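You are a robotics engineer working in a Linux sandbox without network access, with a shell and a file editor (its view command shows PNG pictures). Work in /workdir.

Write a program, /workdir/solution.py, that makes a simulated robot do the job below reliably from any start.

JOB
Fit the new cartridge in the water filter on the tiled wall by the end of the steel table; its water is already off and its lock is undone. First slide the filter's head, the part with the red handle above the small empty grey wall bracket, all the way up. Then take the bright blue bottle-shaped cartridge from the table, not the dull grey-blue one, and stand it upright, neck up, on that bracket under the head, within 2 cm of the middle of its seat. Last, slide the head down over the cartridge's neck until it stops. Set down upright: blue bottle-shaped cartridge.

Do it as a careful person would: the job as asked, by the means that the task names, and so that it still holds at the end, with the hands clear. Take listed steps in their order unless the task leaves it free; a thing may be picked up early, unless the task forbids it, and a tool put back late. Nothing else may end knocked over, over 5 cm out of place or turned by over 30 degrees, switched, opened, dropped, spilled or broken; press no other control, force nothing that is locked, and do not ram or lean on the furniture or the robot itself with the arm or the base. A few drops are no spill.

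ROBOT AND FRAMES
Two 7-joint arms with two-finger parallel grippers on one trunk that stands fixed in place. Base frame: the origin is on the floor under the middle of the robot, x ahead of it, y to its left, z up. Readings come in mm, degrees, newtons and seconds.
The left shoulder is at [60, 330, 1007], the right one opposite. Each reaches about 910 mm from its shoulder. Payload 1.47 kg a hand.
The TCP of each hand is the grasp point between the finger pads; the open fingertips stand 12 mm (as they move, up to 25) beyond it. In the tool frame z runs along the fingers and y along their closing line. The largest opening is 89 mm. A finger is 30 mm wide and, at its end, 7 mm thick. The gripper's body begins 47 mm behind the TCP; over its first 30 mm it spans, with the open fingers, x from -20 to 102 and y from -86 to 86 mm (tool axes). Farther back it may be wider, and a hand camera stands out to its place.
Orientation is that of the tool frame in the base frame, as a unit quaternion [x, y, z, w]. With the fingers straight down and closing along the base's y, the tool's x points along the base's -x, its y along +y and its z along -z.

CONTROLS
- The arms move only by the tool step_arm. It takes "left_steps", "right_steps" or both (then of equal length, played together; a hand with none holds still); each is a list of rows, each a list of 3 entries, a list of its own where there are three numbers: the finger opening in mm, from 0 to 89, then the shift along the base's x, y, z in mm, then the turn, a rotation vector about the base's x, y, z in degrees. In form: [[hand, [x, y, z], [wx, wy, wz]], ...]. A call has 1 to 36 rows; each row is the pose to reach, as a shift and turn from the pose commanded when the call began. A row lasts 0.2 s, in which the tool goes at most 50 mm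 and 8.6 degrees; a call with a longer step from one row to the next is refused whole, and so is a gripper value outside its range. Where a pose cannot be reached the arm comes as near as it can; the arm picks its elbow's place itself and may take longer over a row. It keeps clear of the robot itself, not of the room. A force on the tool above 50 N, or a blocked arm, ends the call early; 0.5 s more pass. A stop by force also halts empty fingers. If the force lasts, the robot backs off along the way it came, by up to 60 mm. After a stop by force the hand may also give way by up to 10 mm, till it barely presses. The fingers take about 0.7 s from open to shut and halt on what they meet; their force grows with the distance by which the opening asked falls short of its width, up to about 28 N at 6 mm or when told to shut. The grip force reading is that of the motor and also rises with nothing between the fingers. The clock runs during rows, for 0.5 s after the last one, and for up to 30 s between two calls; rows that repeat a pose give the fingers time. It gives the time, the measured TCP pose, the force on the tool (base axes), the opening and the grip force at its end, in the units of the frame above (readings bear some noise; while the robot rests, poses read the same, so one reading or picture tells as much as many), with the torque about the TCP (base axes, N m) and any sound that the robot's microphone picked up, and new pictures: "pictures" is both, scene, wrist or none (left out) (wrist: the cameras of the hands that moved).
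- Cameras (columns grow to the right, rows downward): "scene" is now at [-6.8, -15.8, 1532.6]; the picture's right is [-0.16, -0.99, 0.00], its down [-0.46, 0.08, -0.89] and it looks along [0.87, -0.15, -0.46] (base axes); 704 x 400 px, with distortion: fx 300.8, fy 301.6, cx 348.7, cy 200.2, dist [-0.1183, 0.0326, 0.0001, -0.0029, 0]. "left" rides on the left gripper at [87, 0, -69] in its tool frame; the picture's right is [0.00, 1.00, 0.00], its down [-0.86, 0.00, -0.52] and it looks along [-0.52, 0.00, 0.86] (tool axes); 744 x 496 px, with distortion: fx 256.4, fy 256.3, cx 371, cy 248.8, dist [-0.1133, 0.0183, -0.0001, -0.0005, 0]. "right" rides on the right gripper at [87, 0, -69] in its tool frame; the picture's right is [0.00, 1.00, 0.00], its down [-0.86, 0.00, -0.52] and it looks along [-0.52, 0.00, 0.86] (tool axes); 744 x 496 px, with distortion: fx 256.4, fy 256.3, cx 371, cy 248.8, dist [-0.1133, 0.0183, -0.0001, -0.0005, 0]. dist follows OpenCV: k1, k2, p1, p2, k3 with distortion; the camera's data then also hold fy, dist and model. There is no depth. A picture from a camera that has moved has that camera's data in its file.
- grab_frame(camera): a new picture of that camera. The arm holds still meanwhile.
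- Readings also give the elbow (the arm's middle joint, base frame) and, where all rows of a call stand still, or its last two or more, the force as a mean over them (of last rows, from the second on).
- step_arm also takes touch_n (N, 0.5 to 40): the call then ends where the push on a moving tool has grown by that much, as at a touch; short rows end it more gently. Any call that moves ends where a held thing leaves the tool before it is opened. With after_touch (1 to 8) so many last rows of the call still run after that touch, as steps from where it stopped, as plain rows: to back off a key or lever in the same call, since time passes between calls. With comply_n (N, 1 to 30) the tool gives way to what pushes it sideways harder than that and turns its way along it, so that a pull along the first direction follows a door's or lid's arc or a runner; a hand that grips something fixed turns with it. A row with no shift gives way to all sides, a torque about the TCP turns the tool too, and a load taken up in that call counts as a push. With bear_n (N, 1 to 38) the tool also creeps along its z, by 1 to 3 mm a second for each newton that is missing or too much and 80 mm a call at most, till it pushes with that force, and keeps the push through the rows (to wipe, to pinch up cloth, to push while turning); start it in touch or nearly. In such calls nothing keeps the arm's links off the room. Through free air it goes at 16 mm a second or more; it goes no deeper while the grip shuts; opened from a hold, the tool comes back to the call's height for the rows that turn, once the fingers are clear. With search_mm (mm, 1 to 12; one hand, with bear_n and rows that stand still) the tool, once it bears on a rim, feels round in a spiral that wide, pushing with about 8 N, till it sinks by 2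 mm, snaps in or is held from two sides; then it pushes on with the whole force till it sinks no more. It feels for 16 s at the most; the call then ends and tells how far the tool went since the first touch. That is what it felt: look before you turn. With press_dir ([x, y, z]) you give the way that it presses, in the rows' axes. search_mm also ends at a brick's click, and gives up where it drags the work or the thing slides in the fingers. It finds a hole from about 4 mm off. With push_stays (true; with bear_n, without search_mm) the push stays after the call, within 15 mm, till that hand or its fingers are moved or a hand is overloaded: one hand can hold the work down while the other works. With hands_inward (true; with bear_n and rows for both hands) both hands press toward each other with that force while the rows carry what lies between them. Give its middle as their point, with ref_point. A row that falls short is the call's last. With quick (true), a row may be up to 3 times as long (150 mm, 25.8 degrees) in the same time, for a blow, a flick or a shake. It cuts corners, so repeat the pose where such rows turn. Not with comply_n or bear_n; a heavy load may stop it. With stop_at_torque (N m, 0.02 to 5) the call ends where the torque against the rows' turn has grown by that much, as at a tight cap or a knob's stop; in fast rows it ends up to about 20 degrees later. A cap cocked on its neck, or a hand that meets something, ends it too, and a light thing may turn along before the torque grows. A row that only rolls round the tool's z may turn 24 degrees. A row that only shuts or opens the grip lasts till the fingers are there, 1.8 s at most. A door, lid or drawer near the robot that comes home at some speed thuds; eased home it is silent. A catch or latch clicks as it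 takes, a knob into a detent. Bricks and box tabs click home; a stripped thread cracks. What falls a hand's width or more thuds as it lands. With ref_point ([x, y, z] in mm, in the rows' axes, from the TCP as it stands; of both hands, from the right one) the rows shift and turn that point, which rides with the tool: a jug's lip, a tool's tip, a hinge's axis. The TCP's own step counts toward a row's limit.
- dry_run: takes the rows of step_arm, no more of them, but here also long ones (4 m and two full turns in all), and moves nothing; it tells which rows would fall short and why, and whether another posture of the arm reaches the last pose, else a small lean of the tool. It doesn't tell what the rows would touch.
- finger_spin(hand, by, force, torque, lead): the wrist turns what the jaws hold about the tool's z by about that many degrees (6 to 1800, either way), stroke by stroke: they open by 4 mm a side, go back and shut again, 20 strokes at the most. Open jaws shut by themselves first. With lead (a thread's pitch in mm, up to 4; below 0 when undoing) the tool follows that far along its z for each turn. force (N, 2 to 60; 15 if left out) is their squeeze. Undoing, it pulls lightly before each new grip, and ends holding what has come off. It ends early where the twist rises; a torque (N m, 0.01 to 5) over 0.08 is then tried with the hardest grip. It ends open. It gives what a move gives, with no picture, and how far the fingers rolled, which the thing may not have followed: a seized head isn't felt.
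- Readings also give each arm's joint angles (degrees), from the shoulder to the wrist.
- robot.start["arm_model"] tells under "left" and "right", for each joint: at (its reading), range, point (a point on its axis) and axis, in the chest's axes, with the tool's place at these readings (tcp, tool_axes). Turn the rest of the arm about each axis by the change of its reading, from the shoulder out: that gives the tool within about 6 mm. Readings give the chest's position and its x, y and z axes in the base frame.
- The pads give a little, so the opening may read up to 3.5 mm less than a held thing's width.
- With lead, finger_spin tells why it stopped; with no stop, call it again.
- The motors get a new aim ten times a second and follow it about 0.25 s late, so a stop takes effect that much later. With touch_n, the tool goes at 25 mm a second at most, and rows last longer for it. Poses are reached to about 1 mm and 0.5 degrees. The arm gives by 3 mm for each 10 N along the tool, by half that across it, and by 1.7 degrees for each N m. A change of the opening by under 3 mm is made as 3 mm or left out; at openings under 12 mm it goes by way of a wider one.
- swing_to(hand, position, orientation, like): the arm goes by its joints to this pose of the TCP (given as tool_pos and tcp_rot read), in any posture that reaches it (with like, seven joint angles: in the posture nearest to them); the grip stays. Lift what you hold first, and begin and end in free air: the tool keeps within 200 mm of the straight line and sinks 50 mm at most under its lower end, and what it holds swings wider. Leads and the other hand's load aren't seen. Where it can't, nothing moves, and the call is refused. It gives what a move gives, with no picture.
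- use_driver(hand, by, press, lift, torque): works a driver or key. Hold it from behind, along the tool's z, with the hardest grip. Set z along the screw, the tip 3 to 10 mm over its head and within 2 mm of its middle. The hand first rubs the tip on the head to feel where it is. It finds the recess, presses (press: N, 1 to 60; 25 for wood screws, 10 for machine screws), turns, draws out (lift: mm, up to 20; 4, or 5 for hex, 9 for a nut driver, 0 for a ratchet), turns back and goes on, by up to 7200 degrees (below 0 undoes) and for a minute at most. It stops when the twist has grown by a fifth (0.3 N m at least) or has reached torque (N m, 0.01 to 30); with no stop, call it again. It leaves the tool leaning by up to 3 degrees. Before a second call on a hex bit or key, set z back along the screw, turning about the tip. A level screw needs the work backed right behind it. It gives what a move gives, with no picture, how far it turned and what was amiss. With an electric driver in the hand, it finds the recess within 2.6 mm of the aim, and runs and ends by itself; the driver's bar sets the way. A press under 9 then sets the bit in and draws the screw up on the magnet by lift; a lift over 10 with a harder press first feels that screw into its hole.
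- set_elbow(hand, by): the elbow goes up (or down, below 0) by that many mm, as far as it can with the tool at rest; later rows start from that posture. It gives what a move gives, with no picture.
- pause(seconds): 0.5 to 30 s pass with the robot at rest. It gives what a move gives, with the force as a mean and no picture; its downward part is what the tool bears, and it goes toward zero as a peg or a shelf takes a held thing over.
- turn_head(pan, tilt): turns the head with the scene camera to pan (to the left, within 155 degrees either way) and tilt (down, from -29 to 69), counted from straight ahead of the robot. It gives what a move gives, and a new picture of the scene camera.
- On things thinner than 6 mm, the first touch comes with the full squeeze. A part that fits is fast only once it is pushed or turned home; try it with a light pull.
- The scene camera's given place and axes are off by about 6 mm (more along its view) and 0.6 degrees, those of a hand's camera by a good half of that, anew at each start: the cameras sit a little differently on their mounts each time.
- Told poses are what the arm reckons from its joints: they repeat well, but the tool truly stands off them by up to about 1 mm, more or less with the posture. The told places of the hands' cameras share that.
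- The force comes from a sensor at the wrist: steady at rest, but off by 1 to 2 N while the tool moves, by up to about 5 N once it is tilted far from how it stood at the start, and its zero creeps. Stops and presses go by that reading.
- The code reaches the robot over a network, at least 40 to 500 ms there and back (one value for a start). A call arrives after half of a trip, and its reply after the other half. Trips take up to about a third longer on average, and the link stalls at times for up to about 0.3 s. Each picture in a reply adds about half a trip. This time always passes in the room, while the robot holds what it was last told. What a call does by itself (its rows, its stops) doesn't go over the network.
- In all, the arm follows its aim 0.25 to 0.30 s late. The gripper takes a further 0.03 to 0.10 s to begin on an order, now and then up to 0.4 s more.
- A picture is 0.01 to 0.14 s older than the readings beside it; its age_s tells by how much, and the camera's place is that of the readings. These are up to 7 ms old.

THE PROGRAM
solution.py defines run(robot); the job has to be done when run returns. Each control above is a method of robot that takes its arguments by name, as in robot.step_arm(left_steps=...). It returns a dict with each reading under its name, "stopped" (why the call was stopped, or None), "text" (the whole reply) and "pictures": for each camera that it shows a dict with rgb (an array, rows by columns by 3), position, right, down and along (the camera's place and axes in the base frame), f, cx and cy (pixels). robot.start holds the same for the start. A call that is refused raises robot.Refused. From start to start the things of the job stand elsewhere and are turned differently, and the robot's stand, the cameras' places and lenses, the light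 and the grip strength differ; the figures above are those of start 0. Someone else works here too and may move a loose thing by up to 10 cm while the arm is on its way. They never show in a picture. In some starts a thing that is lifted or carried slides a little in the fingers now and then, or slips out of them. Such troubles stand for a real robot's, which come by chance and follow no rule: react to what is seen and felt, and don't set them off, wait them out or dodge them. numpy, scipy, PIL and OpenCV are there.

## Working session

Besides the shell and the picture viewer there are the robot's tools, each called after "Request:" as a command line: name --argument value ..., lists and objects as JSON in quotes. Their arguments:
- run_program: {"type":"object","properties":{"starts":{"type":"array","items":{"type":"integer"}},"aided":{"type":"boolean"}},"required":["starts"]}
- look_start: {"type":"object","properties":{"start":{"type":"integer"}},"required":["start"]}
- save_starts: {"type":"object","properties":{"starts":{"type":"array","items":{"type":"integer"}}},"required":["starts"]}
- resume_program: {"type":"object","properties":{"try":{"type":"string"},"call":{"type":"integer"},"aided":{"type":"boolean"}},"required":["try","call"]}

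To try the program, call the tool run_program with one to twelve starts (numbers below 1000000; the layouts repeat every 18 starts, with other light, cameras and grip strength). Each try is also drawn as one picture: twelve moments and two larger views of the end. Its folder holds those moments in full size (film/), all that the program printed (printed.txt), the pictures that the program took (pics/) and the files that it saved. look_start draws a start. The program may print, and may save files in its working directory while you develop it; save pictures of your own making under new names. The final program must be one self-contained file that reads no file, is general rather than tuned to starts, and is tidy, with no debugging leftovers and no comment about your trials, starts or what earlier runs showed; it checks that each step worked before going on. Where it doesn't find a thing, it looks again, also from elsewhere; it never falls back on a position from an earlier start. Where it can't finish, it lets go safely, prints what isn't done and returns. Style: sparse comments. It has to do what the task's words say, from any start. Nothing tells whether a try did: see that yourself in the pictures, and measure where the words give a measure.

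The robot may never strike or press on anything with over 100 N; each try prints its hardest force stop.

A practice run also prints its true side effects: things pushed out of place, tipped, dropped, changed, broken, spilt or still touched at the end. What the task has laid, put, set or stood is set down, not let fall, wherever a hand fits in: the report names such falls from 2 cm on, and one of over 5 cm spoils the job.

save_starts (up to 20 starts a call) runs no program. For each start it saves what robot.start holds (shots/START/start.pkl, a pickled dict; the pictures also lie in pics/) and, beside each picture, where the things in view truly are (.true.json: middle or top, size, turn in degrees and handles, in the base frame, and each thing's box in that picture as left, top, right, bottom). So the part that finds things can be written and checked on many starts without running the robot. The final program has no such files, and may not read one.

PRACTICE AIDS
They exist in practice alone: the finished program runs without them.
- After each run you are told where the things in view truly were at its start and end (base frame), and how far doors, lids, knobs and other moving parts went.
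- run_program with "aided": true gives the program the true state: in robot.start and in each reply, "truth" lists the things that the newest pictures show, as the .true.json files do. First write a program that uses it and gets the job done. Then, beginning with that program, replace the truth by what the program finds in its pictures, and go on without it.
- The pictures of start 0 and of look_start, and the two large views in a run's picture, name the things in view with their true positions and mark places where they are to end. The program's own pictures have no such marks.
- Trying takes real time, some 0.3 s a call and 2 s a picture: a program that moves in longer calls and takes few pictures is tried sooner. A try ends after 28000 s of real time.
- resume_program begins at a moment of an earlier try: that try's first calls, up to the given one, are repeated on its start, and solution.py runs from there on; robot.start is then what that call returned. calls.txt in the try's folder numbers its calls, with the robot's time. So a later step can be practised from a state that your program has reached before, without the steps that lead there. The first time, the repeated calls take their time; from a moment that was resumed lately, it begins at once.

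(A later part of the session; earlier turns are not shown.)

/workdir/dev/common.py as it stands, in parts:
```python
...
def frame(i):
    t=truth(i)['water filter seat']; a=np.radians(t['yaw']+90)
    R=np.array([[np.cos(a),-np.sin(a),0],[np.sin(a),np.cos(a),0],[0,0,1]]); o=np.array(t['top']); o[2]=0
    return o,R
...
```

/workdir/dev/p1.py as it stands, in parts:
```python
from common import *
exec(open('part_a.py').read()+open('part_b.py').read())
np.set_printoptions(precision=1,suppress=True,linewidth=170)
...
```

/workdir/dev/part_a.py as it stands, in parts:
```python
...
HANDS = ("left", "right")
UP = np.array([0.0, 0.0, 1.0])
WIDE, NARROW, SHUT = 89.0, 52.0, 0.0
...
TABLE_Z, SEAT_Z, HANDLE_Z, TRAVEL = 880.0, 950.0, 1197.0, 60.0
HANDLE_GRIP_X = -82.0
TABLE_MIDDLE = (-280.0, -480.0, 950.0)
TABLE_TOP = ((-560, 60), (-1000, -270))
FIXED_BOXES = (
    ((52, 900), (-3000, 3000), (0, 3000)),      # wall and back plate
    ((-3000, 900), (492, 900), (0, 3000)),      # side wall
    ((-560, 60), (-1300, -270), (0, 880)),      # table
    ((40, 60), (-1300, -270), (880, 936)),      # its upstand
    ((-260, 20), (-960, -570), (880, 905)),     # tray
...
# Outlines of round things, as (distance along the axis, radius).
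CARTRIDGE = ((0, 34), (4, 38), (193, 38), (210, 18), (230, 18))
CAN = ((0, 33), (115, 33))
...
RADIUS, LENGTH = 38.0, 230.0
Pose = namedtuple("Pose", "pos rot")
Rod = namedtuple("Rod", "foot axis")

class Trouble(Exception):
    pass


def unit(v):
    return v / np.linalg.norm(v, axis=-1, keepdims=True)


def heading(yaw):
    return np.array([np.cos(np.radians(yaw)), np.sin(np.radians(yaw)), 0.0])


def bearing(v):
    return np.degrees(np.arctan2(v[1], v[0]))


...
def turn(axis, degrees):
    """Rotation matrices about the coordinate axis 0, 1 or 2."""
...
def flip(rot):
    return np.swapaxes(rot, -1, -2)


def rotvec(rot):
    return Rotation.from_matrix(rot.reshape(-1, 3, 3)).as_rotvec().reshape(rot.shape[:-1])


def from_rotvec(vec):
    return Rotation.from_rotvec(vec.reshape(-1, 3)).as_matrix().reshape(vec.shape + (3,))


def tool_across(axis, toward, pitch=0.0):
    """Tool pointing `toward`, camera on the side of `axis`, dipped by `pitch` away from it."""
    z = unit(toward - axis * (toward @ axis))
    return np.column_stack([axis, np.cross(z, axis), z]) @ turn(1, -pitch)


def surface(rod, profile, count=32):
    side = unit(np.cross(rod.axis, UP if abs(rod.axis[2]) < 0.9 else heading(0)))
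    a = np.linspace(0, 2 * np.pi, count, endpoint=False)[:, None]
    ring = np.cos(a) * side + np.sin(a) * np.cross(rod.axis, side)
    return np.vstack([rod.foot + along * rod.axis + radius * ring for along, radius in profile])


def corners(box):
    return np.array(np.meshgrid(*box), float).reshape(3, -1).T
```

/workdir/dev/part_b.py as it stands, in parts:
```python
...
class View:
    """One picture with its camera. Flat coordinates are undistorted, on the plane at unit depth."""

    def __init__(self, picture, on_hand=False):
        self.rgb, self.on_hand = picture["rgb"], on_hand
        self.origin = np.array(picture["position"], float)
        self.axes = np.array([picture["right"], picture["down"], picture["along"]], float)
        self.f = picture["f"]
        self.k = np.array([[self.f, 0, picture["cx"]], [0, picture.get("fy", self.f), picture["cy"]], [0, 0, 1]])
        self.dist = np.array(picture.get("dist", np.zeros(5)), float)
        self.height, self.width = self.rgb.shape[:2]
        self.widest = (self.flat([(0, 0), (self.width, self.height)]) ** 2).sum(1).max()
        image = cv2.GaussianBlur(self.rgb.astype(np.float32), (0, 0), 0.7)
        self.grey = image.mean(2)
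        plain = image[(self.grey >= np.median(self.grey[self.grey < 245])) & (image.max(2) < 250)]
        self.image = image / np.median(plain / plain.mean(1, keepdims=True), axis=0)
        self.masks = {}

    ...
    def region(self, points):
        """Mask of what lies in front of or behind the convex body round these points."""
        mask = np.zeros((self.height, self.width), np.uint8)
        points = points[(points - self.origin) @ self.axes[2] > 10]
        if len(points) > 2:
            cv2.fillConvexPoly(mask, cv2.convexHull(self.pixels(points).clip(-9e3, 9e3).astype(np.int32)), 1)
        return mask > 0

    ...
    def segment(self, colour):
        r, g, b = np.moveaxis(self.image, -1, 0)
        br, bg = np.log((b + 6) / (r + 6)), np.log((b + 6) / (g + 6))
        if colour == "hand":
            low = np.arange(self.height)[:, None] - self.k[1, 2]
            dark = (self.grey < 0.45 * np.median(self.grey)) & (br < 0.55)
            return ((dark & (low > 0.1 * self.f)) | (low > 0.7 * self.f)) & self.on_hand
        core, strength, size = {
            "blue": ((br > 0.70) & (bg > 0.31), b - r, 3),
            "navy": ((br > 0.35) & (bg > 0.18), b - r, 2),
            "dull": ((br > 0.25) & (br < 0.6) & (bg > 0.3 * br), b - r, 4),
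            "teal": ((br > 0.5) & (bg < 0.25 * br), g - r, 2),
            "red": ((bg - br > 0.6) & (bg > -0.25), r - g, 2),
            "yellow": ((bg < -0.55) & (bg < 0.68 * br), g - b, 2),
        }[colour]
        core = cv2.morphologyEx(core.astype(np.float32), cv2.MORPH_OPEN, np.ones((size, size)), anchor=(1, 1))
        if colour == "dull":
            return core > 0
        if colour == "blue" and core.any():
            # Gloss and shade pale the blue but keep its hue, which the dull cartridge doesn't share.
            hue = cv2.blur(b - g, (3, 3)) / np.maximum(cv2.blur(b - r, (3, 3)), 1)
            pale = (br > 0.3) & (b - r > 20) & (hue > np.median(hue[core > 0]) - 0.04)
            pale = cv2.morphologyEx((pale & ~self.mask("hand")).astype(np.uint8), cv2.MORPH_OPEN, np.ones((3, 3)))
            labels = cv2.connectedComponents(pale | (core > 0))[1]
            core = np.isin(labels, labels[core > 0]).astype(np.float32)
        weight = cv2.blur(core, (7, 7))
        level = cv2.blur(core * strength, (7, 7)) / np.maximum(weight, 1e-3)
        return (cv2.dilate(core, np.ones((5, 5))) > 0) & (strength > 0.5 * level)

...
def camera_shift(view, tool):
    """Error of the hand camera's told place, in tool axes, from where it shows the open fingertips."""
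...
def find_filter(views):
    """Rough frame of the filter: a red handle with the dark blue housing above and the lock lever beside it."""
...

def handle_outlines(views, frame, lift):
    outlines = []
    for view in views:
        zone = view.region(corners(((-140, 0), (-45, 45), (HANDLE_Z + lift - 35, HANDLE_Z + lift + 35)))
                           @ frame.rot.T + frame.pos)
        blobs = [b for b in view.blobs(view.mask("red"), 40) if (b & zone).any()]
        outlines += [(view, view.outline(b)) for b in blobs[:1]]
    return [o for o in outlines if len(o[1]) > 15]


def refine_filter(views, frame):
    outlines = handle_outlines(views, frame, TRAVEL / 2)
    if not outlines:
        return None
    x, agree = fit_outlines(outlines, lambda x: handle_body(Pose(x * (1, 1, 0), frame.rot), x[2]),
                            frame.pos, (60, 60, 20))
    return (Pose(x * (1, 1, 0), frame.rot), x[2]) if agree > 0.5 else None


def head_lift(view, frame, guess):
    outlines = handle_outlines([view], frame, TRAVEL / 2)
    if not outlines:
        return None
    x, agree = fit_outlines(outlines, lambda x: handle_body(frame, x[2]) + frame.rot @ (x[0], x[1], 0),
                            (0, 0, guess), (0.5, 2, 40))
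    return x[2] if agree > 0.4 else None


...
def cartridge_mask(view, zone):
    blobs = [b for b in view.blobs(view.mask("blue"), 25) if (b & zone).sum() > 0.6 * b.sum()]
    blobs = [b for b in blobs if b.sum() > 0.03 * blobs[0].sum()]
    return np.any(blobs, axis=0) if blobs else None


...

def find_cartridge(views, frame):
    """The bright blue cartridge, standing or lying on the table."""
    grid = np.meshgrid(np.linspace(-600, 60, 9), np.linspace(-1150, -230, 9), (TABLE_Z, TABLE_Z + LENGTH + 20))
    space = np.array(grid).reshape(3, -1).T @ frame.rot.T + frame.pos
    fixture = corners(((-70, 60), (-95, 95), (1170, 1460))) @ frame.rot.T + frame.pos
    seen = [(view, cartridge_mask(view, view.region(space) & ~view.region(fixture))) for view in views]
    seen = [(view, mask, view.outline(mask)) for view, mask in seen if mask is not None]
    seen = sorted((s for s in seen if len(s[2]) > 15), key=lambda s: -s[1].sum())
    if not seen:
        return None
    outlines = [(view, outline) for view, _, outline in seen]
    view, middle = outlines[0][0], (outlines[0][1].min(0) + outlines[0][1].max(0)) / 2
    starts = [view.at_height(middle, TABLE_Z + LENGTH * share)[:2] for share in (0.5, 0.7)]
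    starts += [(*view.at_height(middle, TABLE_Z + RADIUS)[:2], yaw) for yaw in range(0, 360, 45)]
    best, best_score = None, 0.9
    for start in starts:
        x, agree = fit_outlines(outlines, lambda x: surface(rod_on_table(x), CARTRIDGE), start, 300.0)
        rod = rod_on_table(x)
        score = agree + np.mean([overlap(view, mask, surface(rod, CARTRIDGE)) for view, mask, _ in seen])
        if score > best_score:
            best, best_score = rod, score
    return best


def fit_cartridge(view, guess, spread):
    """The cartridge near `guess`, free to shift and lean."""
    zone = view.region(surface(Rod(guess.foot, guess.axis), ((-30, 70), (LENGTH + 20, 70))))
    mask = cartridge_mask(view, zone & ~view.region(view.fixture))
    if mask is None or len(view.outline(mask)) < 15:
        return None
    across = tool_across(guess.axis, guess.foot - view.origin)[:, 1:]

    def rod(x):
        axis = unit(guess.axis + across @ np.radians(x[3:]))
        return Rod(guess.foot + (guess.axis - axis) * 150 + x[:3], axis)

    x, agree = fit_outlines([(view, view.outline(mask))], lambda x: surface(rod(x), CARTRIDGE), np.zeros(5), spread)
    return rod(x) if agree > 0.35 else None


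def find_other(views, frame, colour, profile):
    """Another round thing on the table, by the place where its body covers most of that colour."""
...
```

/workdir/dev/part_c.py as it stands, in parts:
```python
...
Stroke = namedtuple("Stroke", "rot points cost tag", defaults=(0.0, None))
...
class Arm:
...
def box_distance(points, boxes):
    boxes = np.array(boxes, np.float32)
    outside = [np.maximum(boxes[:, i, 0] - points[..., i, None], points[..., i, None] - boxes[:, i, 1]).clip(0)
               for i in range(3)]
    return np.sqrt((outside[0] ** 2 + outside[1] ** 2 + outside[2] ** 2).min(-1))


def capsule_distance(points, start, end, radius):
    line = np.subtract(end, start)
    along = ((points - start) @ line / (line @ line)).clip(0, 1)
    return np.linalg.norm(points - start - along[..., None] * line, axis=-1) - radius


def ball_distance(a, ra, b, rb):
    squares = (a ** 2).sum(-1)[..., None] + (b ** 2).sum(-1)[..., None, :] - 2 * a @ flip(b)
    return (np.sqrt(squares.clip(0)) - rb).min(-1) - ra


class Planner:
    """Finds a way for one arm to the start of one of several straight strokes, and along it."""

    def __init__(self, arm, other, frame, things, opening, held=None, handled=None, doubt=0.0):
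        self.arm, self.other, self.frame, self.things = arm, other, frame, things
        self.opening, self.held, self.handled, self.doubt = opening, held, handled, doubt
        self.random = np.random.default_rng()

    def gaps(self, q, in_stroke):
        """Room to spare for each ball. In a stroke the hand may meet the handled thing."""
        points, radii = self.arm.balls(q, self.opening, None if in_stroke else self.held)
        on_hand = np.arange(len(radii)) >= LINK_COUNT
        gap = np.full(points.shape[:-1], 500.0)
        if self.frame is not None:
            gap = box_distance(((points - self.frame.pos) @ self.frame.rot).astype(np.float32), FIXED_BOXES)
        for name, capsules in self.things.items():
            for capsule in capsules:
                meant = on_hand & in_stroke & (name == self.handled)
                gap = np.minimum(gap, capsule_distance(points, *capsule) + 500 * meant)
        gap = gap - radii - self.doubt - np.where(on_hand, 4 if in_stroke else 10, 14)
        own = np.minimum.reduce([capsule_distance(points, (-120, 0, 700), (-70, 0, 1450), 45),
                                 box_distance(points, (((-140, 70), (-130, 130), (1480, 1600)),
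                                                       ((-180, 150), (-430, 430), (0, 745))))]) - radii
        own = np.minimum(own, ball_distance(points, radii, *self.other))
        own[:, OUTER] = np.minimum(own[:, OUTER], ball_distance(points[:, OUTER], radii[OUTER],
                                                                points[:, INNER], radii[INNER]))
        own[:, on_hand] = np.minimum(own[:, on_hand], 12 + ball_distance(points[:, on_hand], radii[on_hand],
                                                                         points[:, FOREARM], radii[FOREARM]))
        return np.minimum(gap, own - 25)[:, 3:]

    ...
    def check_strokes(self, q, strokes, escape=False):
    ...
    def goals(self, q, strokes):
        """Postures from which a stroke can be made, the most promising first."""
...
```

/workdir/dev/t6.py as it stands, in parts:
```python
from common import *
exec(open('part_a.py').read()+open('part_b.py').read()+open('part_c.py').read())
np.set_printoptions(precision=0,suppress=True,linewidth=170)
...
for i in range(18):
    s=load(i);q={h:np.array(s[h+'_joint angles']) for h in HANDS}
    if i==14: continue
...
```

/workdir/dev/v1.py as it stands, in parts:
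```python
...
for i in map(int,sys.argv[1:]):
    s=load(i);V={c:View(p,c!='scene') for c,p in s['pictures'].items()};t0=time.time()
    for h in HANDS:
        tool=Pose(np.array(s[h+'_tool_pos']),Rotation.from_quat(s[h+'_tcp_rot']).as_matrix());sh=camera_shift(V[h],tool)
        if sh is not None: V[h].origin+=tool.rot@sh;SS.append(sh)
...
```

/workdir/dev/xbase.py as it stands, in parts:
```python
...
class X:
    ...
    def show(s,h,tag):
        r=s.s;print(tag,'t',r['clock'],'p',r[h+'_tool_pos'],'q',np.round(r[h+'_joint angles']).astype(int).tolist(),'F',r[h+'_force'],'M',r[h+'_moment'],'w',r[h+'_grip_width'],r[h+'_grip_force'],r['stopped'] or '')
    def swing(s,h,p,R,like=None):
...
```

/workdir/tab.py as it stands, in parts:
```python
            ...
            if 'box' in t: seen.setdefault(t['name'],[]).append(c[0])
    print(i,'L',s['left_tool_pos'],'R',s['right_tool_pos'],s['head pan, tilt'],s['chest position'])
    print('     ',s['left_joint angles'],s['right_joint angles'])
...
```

View /tmp/m.png

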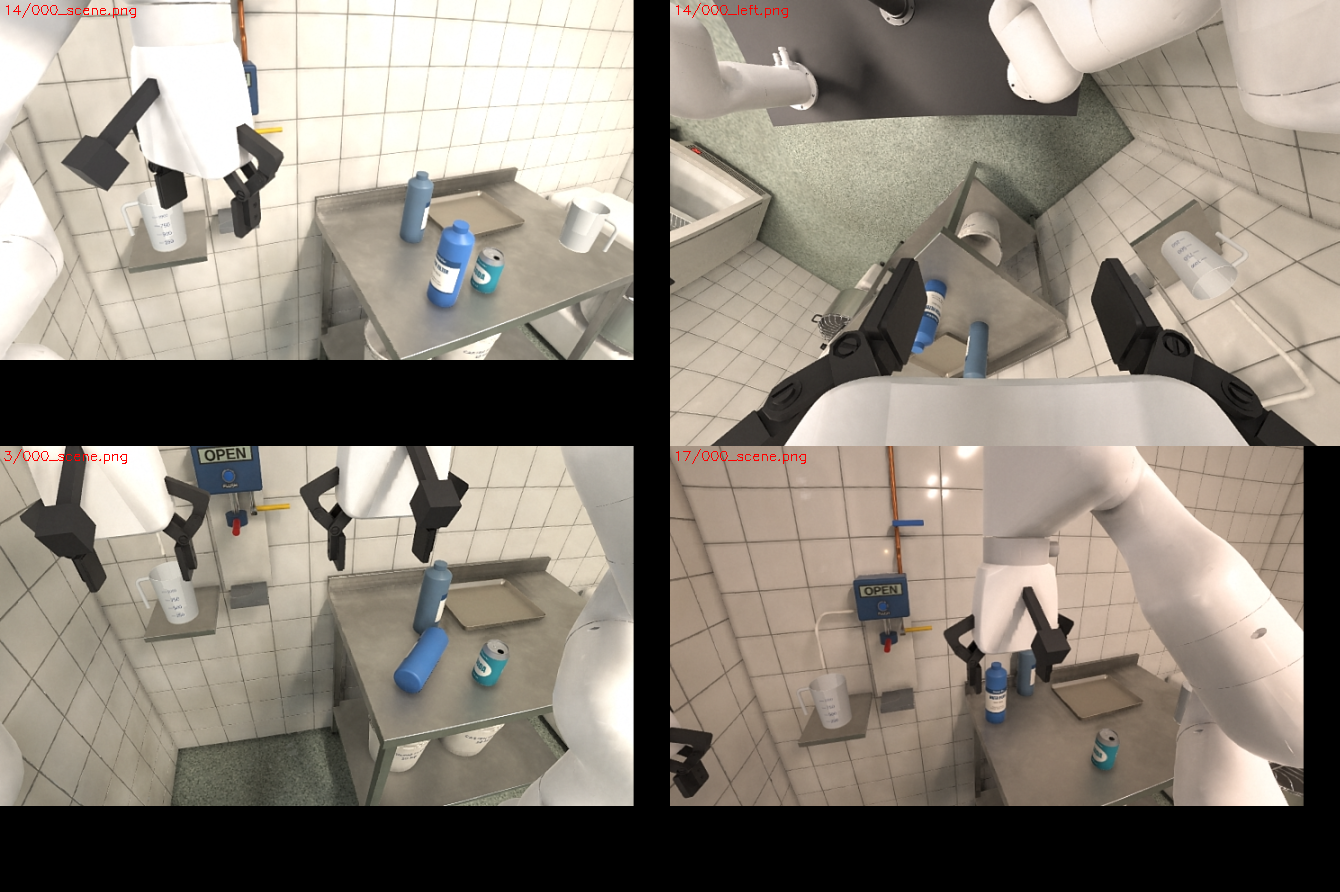

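```bash
cd /workdir/dev; python3 - <<'EOF'
s=open('part_a.py').read()
s=s.replace("CARTRIDGE = ((0, 34), (4, 38), (193, 38), (210, 18), (230, 18))","CARTRIDGE = ((0, 34), (4, 38), (198, 38), (212, 18), (230, 18))")
s=s.replace("""TABLE_TOP = ((-560, 60), (-1000, -270))
""","""TABLE_TOP = ((-560, 60), (-1000, -270))
ABOVE_TABLE = ((-540, 60), (-1300, -290), (880, 1115))
FIXTURE = ((-70, 60), (-95, 95), (1181, 1460))
""")
s=s.replace('''def corners(box):
    return np.array(np.meshgrid(*box), float).reshape(3, -1).T
''','''def corners(box):
    return np.array(np.meshgrid(*box), float).reshape(3, -1).T


def to_base(frame, points):
    return np.asarray(points) @ frame.rot.T + frame.pos


def rod_in(frame, rod):
    return Rod((rod.foot - frame.pos) @ frame.rot, rod.axis @ frame.rot)


def rod_from(frame, rod):
    return Rod(to_base(frame, rod.foot), frame.rot @ rod.axis)


def lean(rod):
    return np.degrees(np.arccos(np.clip(rod.axis[2], -1, 1)))


def apart(a, b):
    """Largest distance between matching ends of two cartridges."""
    return max(np.linalg.norm(a.foot - b.foot + (a.axis - b.axis) * along) for along in (0, LENGTH))
''')
s=s.replace('''class Trouble(Exception):
    pass
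''','''class Trouble(Exception):
    """The job can't go on."""


class Mishap(Trouble):
    """Something moved or slipped; the step starts again with a new look."""
''')
open('part_a.py','w').write(s)

s=open('part_b.py').read()
s=s.replace('''    def __init__(self, picture, on_hand=False):
        self.rgb, self.on_hand = picture["rgb"], on_hand
''','''    def __init__(self, picture, on_hand=False, arm_balls=()):
        self.rgb, self.on_hand, self.arm_balls = picture["rgb"], on_hand, arm_balls
''')
s=s.replace('''            return ((dark & (low > 0.1 * self.f)) | (low > 0.7 * self.f)) & self.on_hand
''','''            hidden = ((dark & (low > 0.1 * self.f)) | (low > 0.7 * self.f)) & self.on_hand
            for centre, radius in self.arm_balls:
                sight = unit(centre - self.origin)
                if sight @ self.axes[2] > 0.45:
                    hidden |= self.region(surface(Rod(centre, sight), ((0, radius),), 12))
            return hidden
''')
s=s.replace('''        zone = view.region(corners(((-140, 0), (-45, 45), (HANDLE_Z + lift - 35, HANDLE_Z + lift + 35)))
                           @ frame.rot.T + frame.pos)
''','''        zone = view.region(to_base(frame, corners(((-140, 0), (-45, 45), (HANDLE_Z - 20, HANDLE_Z + TRAVEL + 20)))))
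''')
s=s.replace("def handle_outlines(views, frame, lift):","def handle_outlines(views, frame):")
s=s.replace("handle_outlines(views, frame, TRAVEL / 2)","handle_outlines(views, frame)").replace("handle_outlines([view], frame, TRAVEL / 2)","handle_outlines([view], frame)")
s=s.replace('''    space = np.array(grid).reshape(3, -1).T @ frame.rot.T + frame.pos
    fixture = corners(((-70, 60), (-95, 95), (1170, 1460))) @ frame.rot.T + frame.pos
''','''    space, fixture = to_base(frame, np.array(grid).reshape(3, -1).T), to_base(frame, corners(FIXTURE))
''')
s=s.replace('''    mask = cartridge_mask(view, zone & ~view.region(view.fixture))
''','''    mask = cartridge_mask(view, zone)
''')
s=s.replace("def fit_cartridge(view, guess, spread):","def track_cartridge(view, guess, spread):")
open('part_b.py','w').write(s)

s=open('part_c.py').read()
s=s.replace('''    def __init__(self, arm, other, frame, things, opening, held=None, handled=None, doubt=0.0):
        self.arm, self.other, self.frame, self.things = arm, other, frame, things
''','''    def __init__(self, arm, other, frame, things, opening=WIDE, held=None, handled=None, doubt=0.0):
        self.arm, self.other, self.frame, self.things = arm, other, frame, things
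''')
s=s.replace('''            gap = box_distance(((points - self.frame.pos) @ self.frame.rot).astype(np.float32), FIXED_BOXES)
''','''            boxes = FIXED_BOXES if in_stroke or self.held else FIXED_BOXES + (ABOVE_TABLE,)
            gap = box_distance(((points - self.frame.pos) @ self.frame.rot).astype(np.float32), boxes)
''')
s=s.replace('''        """Room to spare for each ball. In a stroke the hand may meet the handled thing."""''',
'''        """Room to spare for each ball. Only in a stroke may the hand meet the handled thing or go in among others."""''')
s=s.replace('''        own = np.minimum(own, ball_distance(points, radii, *self.other))
''','''        if self.other is not None:
            own = np.minimum(own, ball_distance(points, radii, *self.other))
''')
open('part_c.py','w').write(s)
EOF
cat > part_d.py <<'EOF'
# ---------------------------------------------------------------- strokes

STANDOFF, HOVER_Z, LIFT, SKIM = 80.0, 1190.0, 40.0, 18.0
GRIPS = ((130, 0), (130, 12), (145, 12), (150, 22))     # height on the cartridge, pitch of the hand


def capsule(rod, profile, margin):
    radius = max(r for _, r in profile)
    return rod.foot + rod.axis * radius / 2, rod.foot + rod.axis * (profile[-1][0] - radius * 0.8), radius + margin


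def head_capsules(frame, lift):
    z = HANDLE_Z + lift
    return [(*to_base(frame, ((-20, 0, z), (-95, 0, z))), 12), (*to_base(frame, ((0, 0, z + 8), (0, 0, 1290))), 32)]


def lookout_strokes(arm, frame, places=((340, 1540), (400, 1480))):
    """High poses before the shoulder, by reach and height, with the hand camera on the table."""
    strokes = []
    for reach, height in places:
        for inward in (-10, 5, 20):
            pos = arm.shoulder * (1, 1, 0) + heading(inward * arm.side) * reach + UP * height
            sight = to_base(frame, TABLE_MIDDLE) - pos
            dip = np.clip(-np.degrees(np.arcsin(unit(sight)[2])) - 20, 15, 45)
            strokes += [Stroke(tool_across(UP, heading(bearing(sight) + swing), dip + more), [pos], abs(swing) - more)
                        for swing in (-40, -20, 0, 20, 40) for more in (0, -15)]
    return strokes


def inspecting_strokes(frame):
    strokes = []
    for yaw in range(-40, 41, 20):
        for rise, pitch in ((0, 0), (40, 12)):
            pos = to_base(frame, (-70, 0, HANDLE_Z + rise) - heading(yaw) * 170)
            strokes.append(Stroke(frame.rot @ tool_across(UP, heading(yaw), pitch), [pos], abs(abs(yaw) - 20)))
    return strokes


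def handle_stroke(frame, rot, lift, goal, cost=0.0):
    points = [(HANDLE_GRIP_X - back, 0, HANDLE_Z + z) for back, z in ((STANDOFF, lift), (0, lift), (0, goal),
                                                                     (STANDOFF, goal))]
    return Stroke(rot, to_base(frame, points), cost)


def handle_strokes(frame, lift, goal):
    return [handle_stroke(frame, frame.rot @ turn(0, roll) @ tool_across(UP, heading(0), pitch), lift, goal,
                          abs(roll) + 1.5 * abs(pitch))
            for roll in (0, -20, 20, -45, 45) for pitch in (0, 15, -12)]


def pick_stroke(rod, rot, height, cost=0.0):
    """Hover, stand off, grip and lift. The tag is how the cartridge then sits in the hand."""
    grip = rod.foot + rod.axis * height - 2 * rot[:, 2]
    before = grip - rot[:, 2] * STANDOFF
    points = [(*before[:2], HOVER_Z), before, grip, (*grip[:2], TABLE_Z + height + LIFT)]
    return Stroke(rot, np.array(points), cost, rod_in(Pose(grip, rot), rod))


def pick_strokes(rod, shoulder):
    if lean(rod) < 45:
        ahead = bearing(rod.foot - shoulder)
        return [pick_stroke(rod, tool_across(UP, heading(ahead + yaw), pitch), height, pitch)
                for yaw in range(-90, 91, 10) for height, pitch in GRIPS]
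    side = np.cross(rod.axis, UP)
    return [pick_stroke(rod, tool_across(rod.axis, side * np.tan(np.radians(roll)) - UP, pitch), 122,
                        2 * abs(roll) + abs(pitch))
            for roll in (0, -12, 12, -24, 24) for pitch in (0, 12, 22, -10)]


def standing_pose(spot, yaw, held):
    rot = tool_across(UP, heading(yaw)) @ tool_across(held.axis, UP).T
    return Pose(spot - rot @ held.foot, rot)


def seat_stroke(frame, yaw, held, cost=0.0):
    """In under the raised head, down and back. The tag is the hand's heading."""
    pos, rot = standing_pose(frame.pos + UP * SEAT_Z, yaw, held)
    back = heading(yaw) * -130
    return Stroke(rot, np.array([pos + back + UP * SKIM, pos + UP * SKIM, pos, pos + 0.7 * back]), cost, yaw)


def seat_strokes(frame, held):
    return [seat_stroke(frame, bearing(frame.rot[:, 0]) + yaw, held, abs(yaw) / 2) for yaw in range(-40, 51, 10)]


def table_strokes(spots, shoulder, held):
    """Down on one of the (spot, cost) pairs, back and up. The tag is the spot."""
    strokes = []
    for spot, cost in spots:
        for yaw in bearing(spot - shoulder) + np.arange(-75, 76, 25):
            pos, rot = standing_pose(spot, yaw, held)
            back = pos - heading(yaw) * STANDOFF
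            strokes.append(Stroke(rot, np.array([pos + UP * LIFT, pos, back, (*back[:2], HOVER_Z)]), cost, spot))
    return strokes


# ---------------------------------------------------------------- moving

class Body:
    """The robot's moves and cameras, with its latest readings."""

    def __init__(self, robot):
        self.robot, self.state = robot, robot.start
        self.arms = {hand: Arm(hand, self.state["chest position"]) for hand in HANDS}
        self.opening = dict.fromkeys(HANDS, WIDE)
        self.shifts = {hand: [] for hand in HANDS}

    def read(self, hand, name):
        return np.array(self.state[f"{hand}_{name}"], float)

    def joints(self, hand):
        return self.read(hand, "joint angles")

    def tool(self, hand):
        return Pose(self.read(hand, "tool_pos"), Rotation.from_quat(self.read(hand, "tcp_rot")).as_matrix())

    def balls(self, hand):
        return self.arms[hand].balls(self.joints(hand), float(self.read(hand, "grip_width")))

    def view(self, camera, picture=None):
        picture = picture or self.robot.grab_frame(camera=camera)["pictures"][camera]
        view = View(picture, camera in HANDS, [ball for h in HANDS if h != camera for ball in zip(*self.balls(h))])
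        if camera in HANDS:
            tool, shifts = self.tool(camera), self.shifts[camera]
            if len(shifts) < 5 and self.read(camera, "grip_width") > WIDE - 1.5:
                shifts += [s for s in [camera_shift(view, tool)] if s is not None]
            if shifts:
                view.origin += tool.rot @ np.median(shifts, axis=0)
        return view

    def head_view(self, pan, tilt):
        self.state = self.robot.turn_head(pan=float(pan), tilt=float(np.clip(tilt, -25, 65)))
        return self.view("scene", self.state["pictures"]["scene"])

    def step(self, hand, pos, rot, **options):
        """Pass through the poses; returns why the call was stopped, if it was."""
        tool = self.tool(hand)
        rows = [[self.opening[hand], shift.tolist(), swing.tolist()]
                for shift, swing in zip(pos - tool.pos, np.degrees(rotvec(rot @ tool.rot.T)))]
        self.state = self.robot.step_arm(**{f"{hand}_steps": rows}, **options)
        return self.state["stopped"]

    def line(self, hand, pos, rot=None, pace=18.0, **options):
        tool = self.tool(hand)
        swing = np.zeros(3) if rot is None else rotvec(rot @ tool.rot.T)
        count = int(min(max(np.linalg.norm(pos - tool.pos) / pace, np.linalg.norm(swing) / 0.08) + 1, 35))
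        t = np.append(np.linspace(0, 1, count + 1)[1:], 1)[:, None]
        return self.step(hand, tool.pos + (pos - tool.pos) * t, from_rotvec(swing * t) @ tool.rot, **options)

    def arrive(self, hand, pos, rot, **options):
        """Go straight to the pose and correct what is left; tells whether the hand got there."""
        for _ in range(3):
            if self.line(hand, pos, rot, **options):
                return False
            tool = self.tool(hand)
            miss = max(np.linalg.norm(tool.pos - pos), 120 * np.linalg.norm(rotvec(rot @ tool.rot.T)))
            if miss < 1.5:
                break
        return miss < 4

    def fingers(self, hand, opening):
        self.opening[hand] = opening
        self.state = self.robot.step_arm(**{f"{hand}_steps": [[opening, [0, 0, 0], [0, 0, 0]]] * 4})
        return float(self.read(hand, "grip_width"))

    def travel(self, hand, plan):
        """Follow the plan's path in short legs; gives up where the arm isn't where the plan has it."""
        pos, rot = plan.path
        swings = rotvec(rot[1:] @ flip(rot[:-1]))
        sizes = np.maximum.reduce([np.linalg.norm(np.diff(pos, axis=0), axis=1) / 26,
                                   np.degrees(np.linalg.norm(swings, axis=1)) / 5.5,
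                                   np.abs(np.diff(plan.joints, axis=0)).max(1) / 7]) + 1e-6
        ends = np.append(0, np.cumsum(sizes))
        marks = np.interp(np.linspace(0, ends[-1], int(ends[-1]) + 2)[1:], ends, np.arange(len(pos)))
        for leg in np.array_split(marks, len(marks) // 14 + 1):
            leg = np.append(leg, leg[-1])
            i = np.minimum(leg.astype(int), len(swings) - 1)
            t = (leg - i)[:, None]
            stopped = self.step(hand, pos[i] + (pos[i + 1] - pos[i]) * t, from_rotvec(swings[i] * t) @ rot[i])
            planned = plan.joints[i[-1]] + (plan.joints[i[-1] + 1] - plan.joints[i[-1]]) * t[-1]
            now, meant = (self.arms[hand].balls(q, WIDE)[0] for q in (self.joints(hand), planned))
            if stopped or np.linalg.norm(now - meant, axis=1).max() > 18:
                return False
        return True


# ---------------------------------------------------------------- the job

class Job(Body):
    def __init__(self, robot):
        super().__init__(robot)
        self.frame, self.doubt, self.lift = None, 25.0, 0.0
        self.things, self.parked = {}, set()
        self.held = {}

    def by_nearness(self, point):
        return sorted(HANDS, key=lambda hand: np.linalg.norm(self.arms[hand].shoulder - point))

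    def planner(self, hand, alone=False, **options):
        things = dict(self.things)
        if self.frame is not None:
            things["head"] = head_capsules(self.frame, self.lift)
        options.setdefault("held", self.held.get(hand))
        if options["held"]:
            things.pop("cartridge", None)
            options["opening"] = 2 * RADIUS
        return Planner(self.arms[hand], None if alone else self.balls(other(hand)), self.frame, things,
                       doubt=self.doubt, **options)

    def allows(self, hand, stroke, **options):
        """Whether the stroke can be made from where the hand is."""
        stroke = stroke._replace(points=np.vstack([self.tool(hand).pos, stroke.points]))
        planner = self.planner(hand, **options)
        planner.doubt -= 5
        return np.isfinite(planner.check_strokes(self.joints(hand), [stroke], escape=True)[1][0])

    def go(self, hand, strokes, accept=None, **options):
        """Bring the hand to the start of one of the strokes and return that one, or None."""
        self.parked.discard(hand)
        for _ in range(6):
            plans = self.planner(hand, **options).plans(self.joints(hand), strokes)
            plan = next(filter(accept, plans[:6]), None)
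            if plan is None:
                return None
            arrived = self.travel(hand, plan)
            self.check_grip(hand)
            if arrived:
                return plan.stroke
        return None

    def park(self, hand):
        if hand not in self.parked and self.go(hand, lookout_strokes(self.arms[hand], self.frame)):
            self.parked.add(hand)

    def reach(self, hands, strokes, **options):
        """The first of the hands that gets to one of the strokes, with the other out of its way."""
        for hand in hands:
            if self.planner(hand, alone=True, **options).goals(self.joints(hand), strokes):
                self.park(other(hand))
                for retry in (False, True):
                    if retry:
                        self.park(hand)
                    stroke = self.go(hand, strokes, **options)
                    if stroke:
                        return hand, stroke
        raise Trouble("no arm has a clear way there")

    # The filter and its head.

    def locate_filter(self):
        self.frame = find_filter([self.view(name, picture) for name, picture in self.state["pictures"].items()])
        for aside in ((300, 125, 1370), (327, 330, 1250)):
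            if self.frame is not None:
                return
            for hand in HANDS:
                tool, pos = self.tool(hand), aside * np.array([1, -self.arms[hand].side, 1])
                if self.allows(hand, Stroke(tool.rot, [pos])):
                    self.line(hand, pos)
            views = [self.head_view(pan, 25) for pan in (-50, 50, 0)] + [self.view(hand) for hand in HANDS]
            self.frame = find_filter(views)
        if self.frame is None:
            raise Trouble("the filter isn't in sight")

    def measure_filter(self):
        views, strokes = [], inspecting_strokes(self.frame)
        for _ in range(4):
            hand, stroke = self.reach(self.by_nearness(self.frame.pos), strokes)
            views.append(self.view(hand))
            found = refine_filter(views, self.frame)
            if found:
                (self.frame, self.lift), self.doubt = found, 0.0
                return views
            strokes = [s for s in strokes if np.linalg.norm(s.points[0] - stroke.points[0]) > 50]
        raise Trouble("the head's handle isn't in sight")

    def push_to_stop(self, hand, distance):
        """Slide the gripped head by about that height; tells whether its stop was felt."""
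        way, start, rest = UP * np.sign(distance), self.tool(hand).pos, self.read(hand, "force")
        if abs(distance) > 10:
            self.line(hand, start + way * (abs(distance) - 6), pace=5, touch_n=40)
        drag, felt = abs((self.read(hand, "force") - rest)[2]), False
        for more in (8, 14, 22, 40):
            load = abs((self.read(hand, "force") - rest)[2])
            left = abs(distance) - (self.tool(hand).pos - start) @ way
            stopped = self.line(hand, self.tool(hand).pos + way * (max(left, 0) + 12), pace=1,
                                touch_n=float(np.clip(min(drag + more, 44) - load, 2, 40)))
            felt = bool(stopped) and (self.tool(hand).pos - start) @ way > abs(distance) - 2.5
            if felt or not stopped:
                break
        self.line(hand, self.tool(hand).pos + 0.13 * (self.read(hand, "force") - rest))
        return felt

    def slide_head(self, goal, views=()):
        """Slide the head to its upper or lower stop. Earlier views of it, if given, sharpen the frame."""
        hands = sorted(self.by_nearness(self.frame.pos), key=lambda hand: hand in self.parked)
        for _ in range(4):
            hand, stroke = self.reach(hands, handle_strokes(self.frame, self.lift, goal),
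                                      opening=NARROW + 15, handled="head")
            view = self.view(hand)
            if views:
                self.frame, self.lift = refine_filter([*views, view], self.frame) or (self.frame, self.lift)
                views = ()
            before, grip, _, _ = handle_stroke(self.frame, stroke.rot, self.lift, goal).points
            aim = head_lift(view, self.frame, self.lift)
            if aim is not None:
                before, grip = (p + UP * (aim - self.lift) for p in (before, grip))
            self.opening[hand], felt = NARROW, False
            if self.arrive(hand, before, stroke.rot) and self.arrive(hand, grip, stroke.rot, pace=5, touch_n=10):
                if 14 < self.fingers(hand, SHUT) < 27:
                    felt = self.push_to_stop(hand, goal + HANDLE_Z - grip[2])
                self.fingers(hand, NARROW)
            self.line(hand, np.append(before[:2], self.tool(hand).pos[2]), pace=10)
            self.fingers(hand, WIDE)
            seen = head_lift(self.view(hand), self.frame, goal)
            if felt and (seen is None or abs(seen - goal) < 5):
                self.lift = goal
                return hand
            self.lift = self.lift if seen is None else float(np.clip(seen, 0, TRAVEL))
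        raise Trouble("the head doesn't reach its stop")

    # The cartridge.

    def table_views(self, hands=HANDS):
        sight = to_base(self.frame, TABLE_MIDDLE) - UP * 1530
        return ([self.head_view(bearing(sight), -np.degrees(np.arcsin(unit(sight)[2])))]
                + [self.view(hand) for hand in hands])

    def survey(self, views):
        """Note what stands on the table; returns the cartridge, or None."""
        for colour, profile in (("dull", CARTRIDGE), ("teal", CAN)):
            rod = find_other(views, self.frame, colour, profile)
            if rod is not None:
                self.things[colour] = [capsule(rod, profile, 8)]
        rod = find_cartridge(views, self.frame)
        if rod is not None:
            self.things["cartridge"] = [capsule(rod, CARTRIDGE, 4)]
        return rod

    def locate_cartridge(self):
        for hand in HANDS:
            self.park(hand)
        rod = self.survey(self.table_views())
        for hand in self.by_nearness(to_base(self.frame, TABLE_MIDDLE)):
            if rod is None and self.go(hand, lookout_strokes(self.arms[hand], self.frame, ((560, 1380), (640, 1300)))):
                rod = self.survey(self.table_views())
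                self.park(hand)
        if rod is None:
            raise Trouble("the blue cartridge isn't in sight on the table")
        return rod

    def way_to_seat(self, hand, q, held):
        return self.planner(hand, alone=True, held=held).plans(q, seat_strokes(self.frame, held))

    def hover(self, rod):
        """Go above the cartridge, if possible with a hand and a grip that also reach the seat."""
        hands = sorted(self.by_nearness(rod.foot), key=lambda hand: hand in self.parked)
        for direct in (True, False):
            for hand in hands:
                strokes, q = pick_strokes(rod, self.arms[hand].shoulder), self.joints(hand)
                if direct:
                    grips = {tuple(s.tag.foot.round()): s.tag for s in strokes}
                    good = [key for key, held in grips.items() if self.planner(hand, alone=True, held=held)
                            .goals(q, seat_strokes(self.frame, held))]
                    strokes = [s for s in strokes if tuple(s.tag.foot.round()) in good]
                if not self.planner(hand, alone=True, handled="cartridge").goals(q, strokes):
                    continue
                self.park(other(hand))
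                stroke = self.go(hand, strokes, lambda plan: not direct
                                 or self.way_to_seat(hand, plan.end, plan.stroke.tag), handled="cartridge")
                if stroke:
                    return hand, stroke
        raise Trouble("no hand can get at the cartridge")

    def aimed_at(self, rod, stroke):
        """The same kind of pick for the cartridge as now seen."""
        pitch = np.degrees(np.arcsin(-stroke.tag.axis[2]))
        return pick_stroke(rod, tool_across(rod.axis, stroke.rot[:, 2], pitch), -stroke.tag.foot @ stroke.tag.axis)

    def take(self):
        rod = self.locate_cartridge()
        for _ in range(4):
            hand, stroke = self.hover(rod)
            planned, rod = rod, self.survey(self.table_views())
            if rod is None:
                raise Mishap("the cartridge is out of sight")
            if apart(rod, planned) < 35 and self.allows(hand, self.aimed_at(rod, stroke), handled="cartridge"):
                break
        else:
            raise Mishap("the things on the table don't keep their places")
        stroke = self.aimed_at(rod, stroke)
        try:
            self.line(hand, stroke.points[0], stroke.rot)
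            for back in (1, 0.45, 0):
                _, before, grip, _ = stroke.points
                if not self.arrive(hand, grip + (before - grip) * back, stroke.rot, pace=18 if back == 1 else 8):
                    raise Mishap("the hand is held up on its way to the cartridge")
                view = self.view(hand)
                seen = find_cartridge([view], self.frame, rod)
                if seen is None or apart(seen, rod) > (25 if back == 1 else 12):
                    raise Mishap("the cartridge has moved")
                if back:
                    rod, stroke = seen, self.aimed_at(seen, stroke)
            self.grip(hand, rod, stroke.points[3])
        except Mishap:
            self.withdraw(hand, stroke)
            raise
        return hand

    def grip(self, hand, rod, lifted):
        rest = self.read(hand, "force")
        self.fingers(hand, SHUT)
        held = rod_in(self.tool(hand), rod)
        self.held[hand] = Rod(held.foot * (1, 0, 1), unit(held.axis * (1, 0, 1)))
        self.check_grip(hand)
        self.line(hand, lifted, pace=8)
        self.check_grip(hand)
        if (rest - self.read(hand, "force"))[2] < 3:
            del self.held[hand]
            raise Mishap("the cartridge didn't come along")
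        self.sense_held(hand)

    def check_grip(self, hand):
        if hand in self.held and abs(self.read(hand, "grip_width") - 2 * RADIUS) > 7:
            del self.held[hand]
            self.fingers(hand, WIDE)
            raise Mishap("the cartridge slipped out of the fingers")

    def sense_held(self, hand):
        """Look how the cartridge sits in the hand; returns how far it has slid."""
        self.check_grip(hand)
        tool, before = self.tool(hand), self.held[hand]
        seen = track_cartridge(self.view(hand), rod_from(tool, before), (10, 10, 10, 3, 3))
        if seen is not None:
            seen = rod_in(tool, seen)
            self.held[hand] = Rod(seen.foot * (1, 0, 1), unit(seen.axis * (1, 0, 1)))
        return apart(before, self.held[hand])

    def withdraw(self, hand, stroke):
        self.fingers(hand, WIDE)
        tool, before = self.tool(hand), stroke.points[1]
        back = tool.pos - tool.rot[:, 2] * max((tool.pos - before) @ tool.rot[:, 2], 0)
        self.line(hand, back, pace=10)
        self.line(hand, np.append(back[:2], max(back[2], HOVER_Z)))

    def set_down(self, hand, height):
        """Lower the cartridge until what lies at that height bears it, and let go."""
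        hanging = self.read(hand, "force")
        for _ in range(4):
            tool = self.tool(hand)
            drop = max(rod_from(tool, self.held[hand]).foot[2] - height, 0)
            self.line(hand, tool.pos - UP * min(drop + 8, 50), pace=1.6, touch_n=5)
            self.check_grip(hand)
            if (self.read(hand, "force") - hanging)[2] > 3.5:
                del self.held[hand]
                self.fingers(hand, WIDE)
                return
            if rod_from(self.tool(hand), self.held[hand]).foot[2] < height - 25:
                break
        self.line(hand, self.tool(hand).pos + UP * LIFT, pace=8)
        raise Mishap("nothing takes the cartridge's weight")

    def put_on_table(self, hand):
        """Stand the cartridge on a free spot, near the arm that is best placed for the seat."""
        shoulder = self.arms[self.by_nearness(self.frame.pos)[0]].shoulder
        spots = to_base(self.frame, corners((range(-470, -100, 45), (-345, -390, -440, -490), TABLE_Z)))
        room = np.min([np.full(len(spots), 170.0)] + [capsule_distance(spots + UP * 60, *self.things[name][0])
                                                      for name in ("dull", "teal") if name in self.things], axis=0)
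        cost = 0.3 * np.abs(np.linalg.norm(spots - shoulder, axis=1) - 680) - room
        spots = [(spots[i], cost[i]) for i in np.argsort(cost) if room[i] > 70][:12]
        stroke = self.go(hand, table_strokes(spots, self.arms[hand].shoulder, self.held[hand]))
        if stroke is None:
            raise Trouble("there is no free spot to put the cartridge")
        self.sense_held(hand)
        self.line(hand, *standing_pose(stroke.tag + UP * SKIM, bearing(stroke.rot[:, 2]), self.held[hand]), pace=6)
        self.set_down(hand, TABLE_Z)
        self.things["cartridge"] = [capsule(Rod(stroke.tag, UP), CARTRIDGE, 4)]
        self.withdraw(hand, stroke._replace(points=stroke.points[1:]))

    def put_on_seat(self, hand):
        """Tells whether the cartridge now stands on the seat; if not, it is still in the hand."""
        stroke = self.go(hand, seat_strokes(self.frame, self.held[hand]))
        if stroke is None:
            return False
        yaw, seat = stroke.tag, Rod(self.frame.pos + UP * SEAT_Z, UP)
        self.sense_held(hand)
        stroke = seat_stroke(self.frame, yaw, self.held[hand])
        self.line(hand, stroke.points[0], stroke.rot, pace=8)
        if not self.allows(hand, stroke):
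            return False
        for _ in range(3):
            for _ in range(3):
                stroke = seat_stroke(self.frame, yaw, self.held[hand])
                arrived = self.arrive(hand, stroke.points[1], stroke.rot, pace=5, touch_n=6)
                if self.sense_held(hand) < 6 and arrived:
                    break
            else:
                self.line(hand, stroke.points[0], pace=8)
                return False
            self.set_down(hand, SEAT_Z)
            grip = self.tool(hand)
            self.line(hand, grip.pos - heading(yaw) * 90, pace=8)
            rod = self.see_on_seat(hand)
            self.things["cartridge"] = [capsule(rod, CARTRIDGE, 2)]
            if np.linalg.norm((rod.foot - seat.foot)[:2]) < 12:
                return True
            pos = np.append(rod.foot[:2], grip.pos[2]) - 2 * heading(yaw)
            self.line(hand, pos - heading(yaw) * 90)
            self.arrive(hand, pos, grip.rot, pace=8)
            self.grip(hand, rod, pos + UP * SKIM)
        return False

    def see_on_seat(self, hand):
        seat = Rod(self.frame.pos + UP * SEAT_Z, UP)
        rod = track_cartridge(self.view(hand), seat, (30, 30, 1, 2, 2))
        if rod is None or lean(rod) > 8:
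            raise Trouble("the cartridge isn't seen standing on the bracket")
        return Rod(np.append((rod.foot + rod.axis * 150)[:2], SEAT_Z), UP)

    def fit_cartridge(self):
        for _ in range(8):
            try:
                hand = next(iter(self.held), None) or self.take()
                if self.put_on_seat(hand):
                    return
                self.put_on_table(hand)
            except Mishap as mishap:
                print(f"Trying again: {mishap}.")
        raise Trouble("too many tries failed")

    def let_go(self):
        for hand in list(self.held):
            self.put_on_table(hand)
        for hand in HANDS:
            self.park(hand)


def other(hand):
    return HANDS[hand == "left"]


def run(robot):
    job = Job(robot)
    left = ["slide the head up", "stand the cartridge on the bracket", "slide the head down"]
    try:
        job.locate_filter()
        job.slide_head(TRAVEL, job.measure_filter())
        left.pop(0)
        job.fit_cartridge()
        left.pop(0)
        hand = job.slide_head(0.0)
        job.see_on_seat(hand)
        print("Done: the cartridge stands on the bracket and the head is down.")
    except (Trouble, robot.Refused) as trouble:
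        print(f"Stopped: {trouble}. Not done: {'; '.join(left)}.")
        try:
            if job.frame is not None:
                job.let_go()
        except (Trouble, robot.Refused) as trouble:
            print(f"The hands stay where they are: {trouble}.")
EOF
python3 - <<'EOF'
s=open('/workdir/dev/part_b.py').read()
s=s.replace('''def find_cartridge(views, frame):
    """The bright blue cartridge, standing or lying on the table."""''','''def find_cartridge(views, frame, guess=None):
    """The bright blue cartridge, standing or lying on the table; with a guess, in that posture only."""''')
s=s.replace('''    best, best_score = None, 0.9
    for start in starts:''','''    if guess is not None:
        middle = (guess.foot + guess.axis * LENGTH / 2)[:2]
        starts = [middle, *starts[:2]] if lean(guess) < 45 else [(*middle, bearing(guess.axis))]
    best, best_score = None, 0.9
    for start in starts:''')
open('/workdir/dev/part_b.py','w').write(s)
EOF
cat > build.sh <<'EOF'
cd /workdir/dev; cat part_a.py part_b.py part_c.py part_d.py > full.py
EOF
sh build.sh; python3 -c "import full"; wc -l full.py
```

```text
1246 full.py
```

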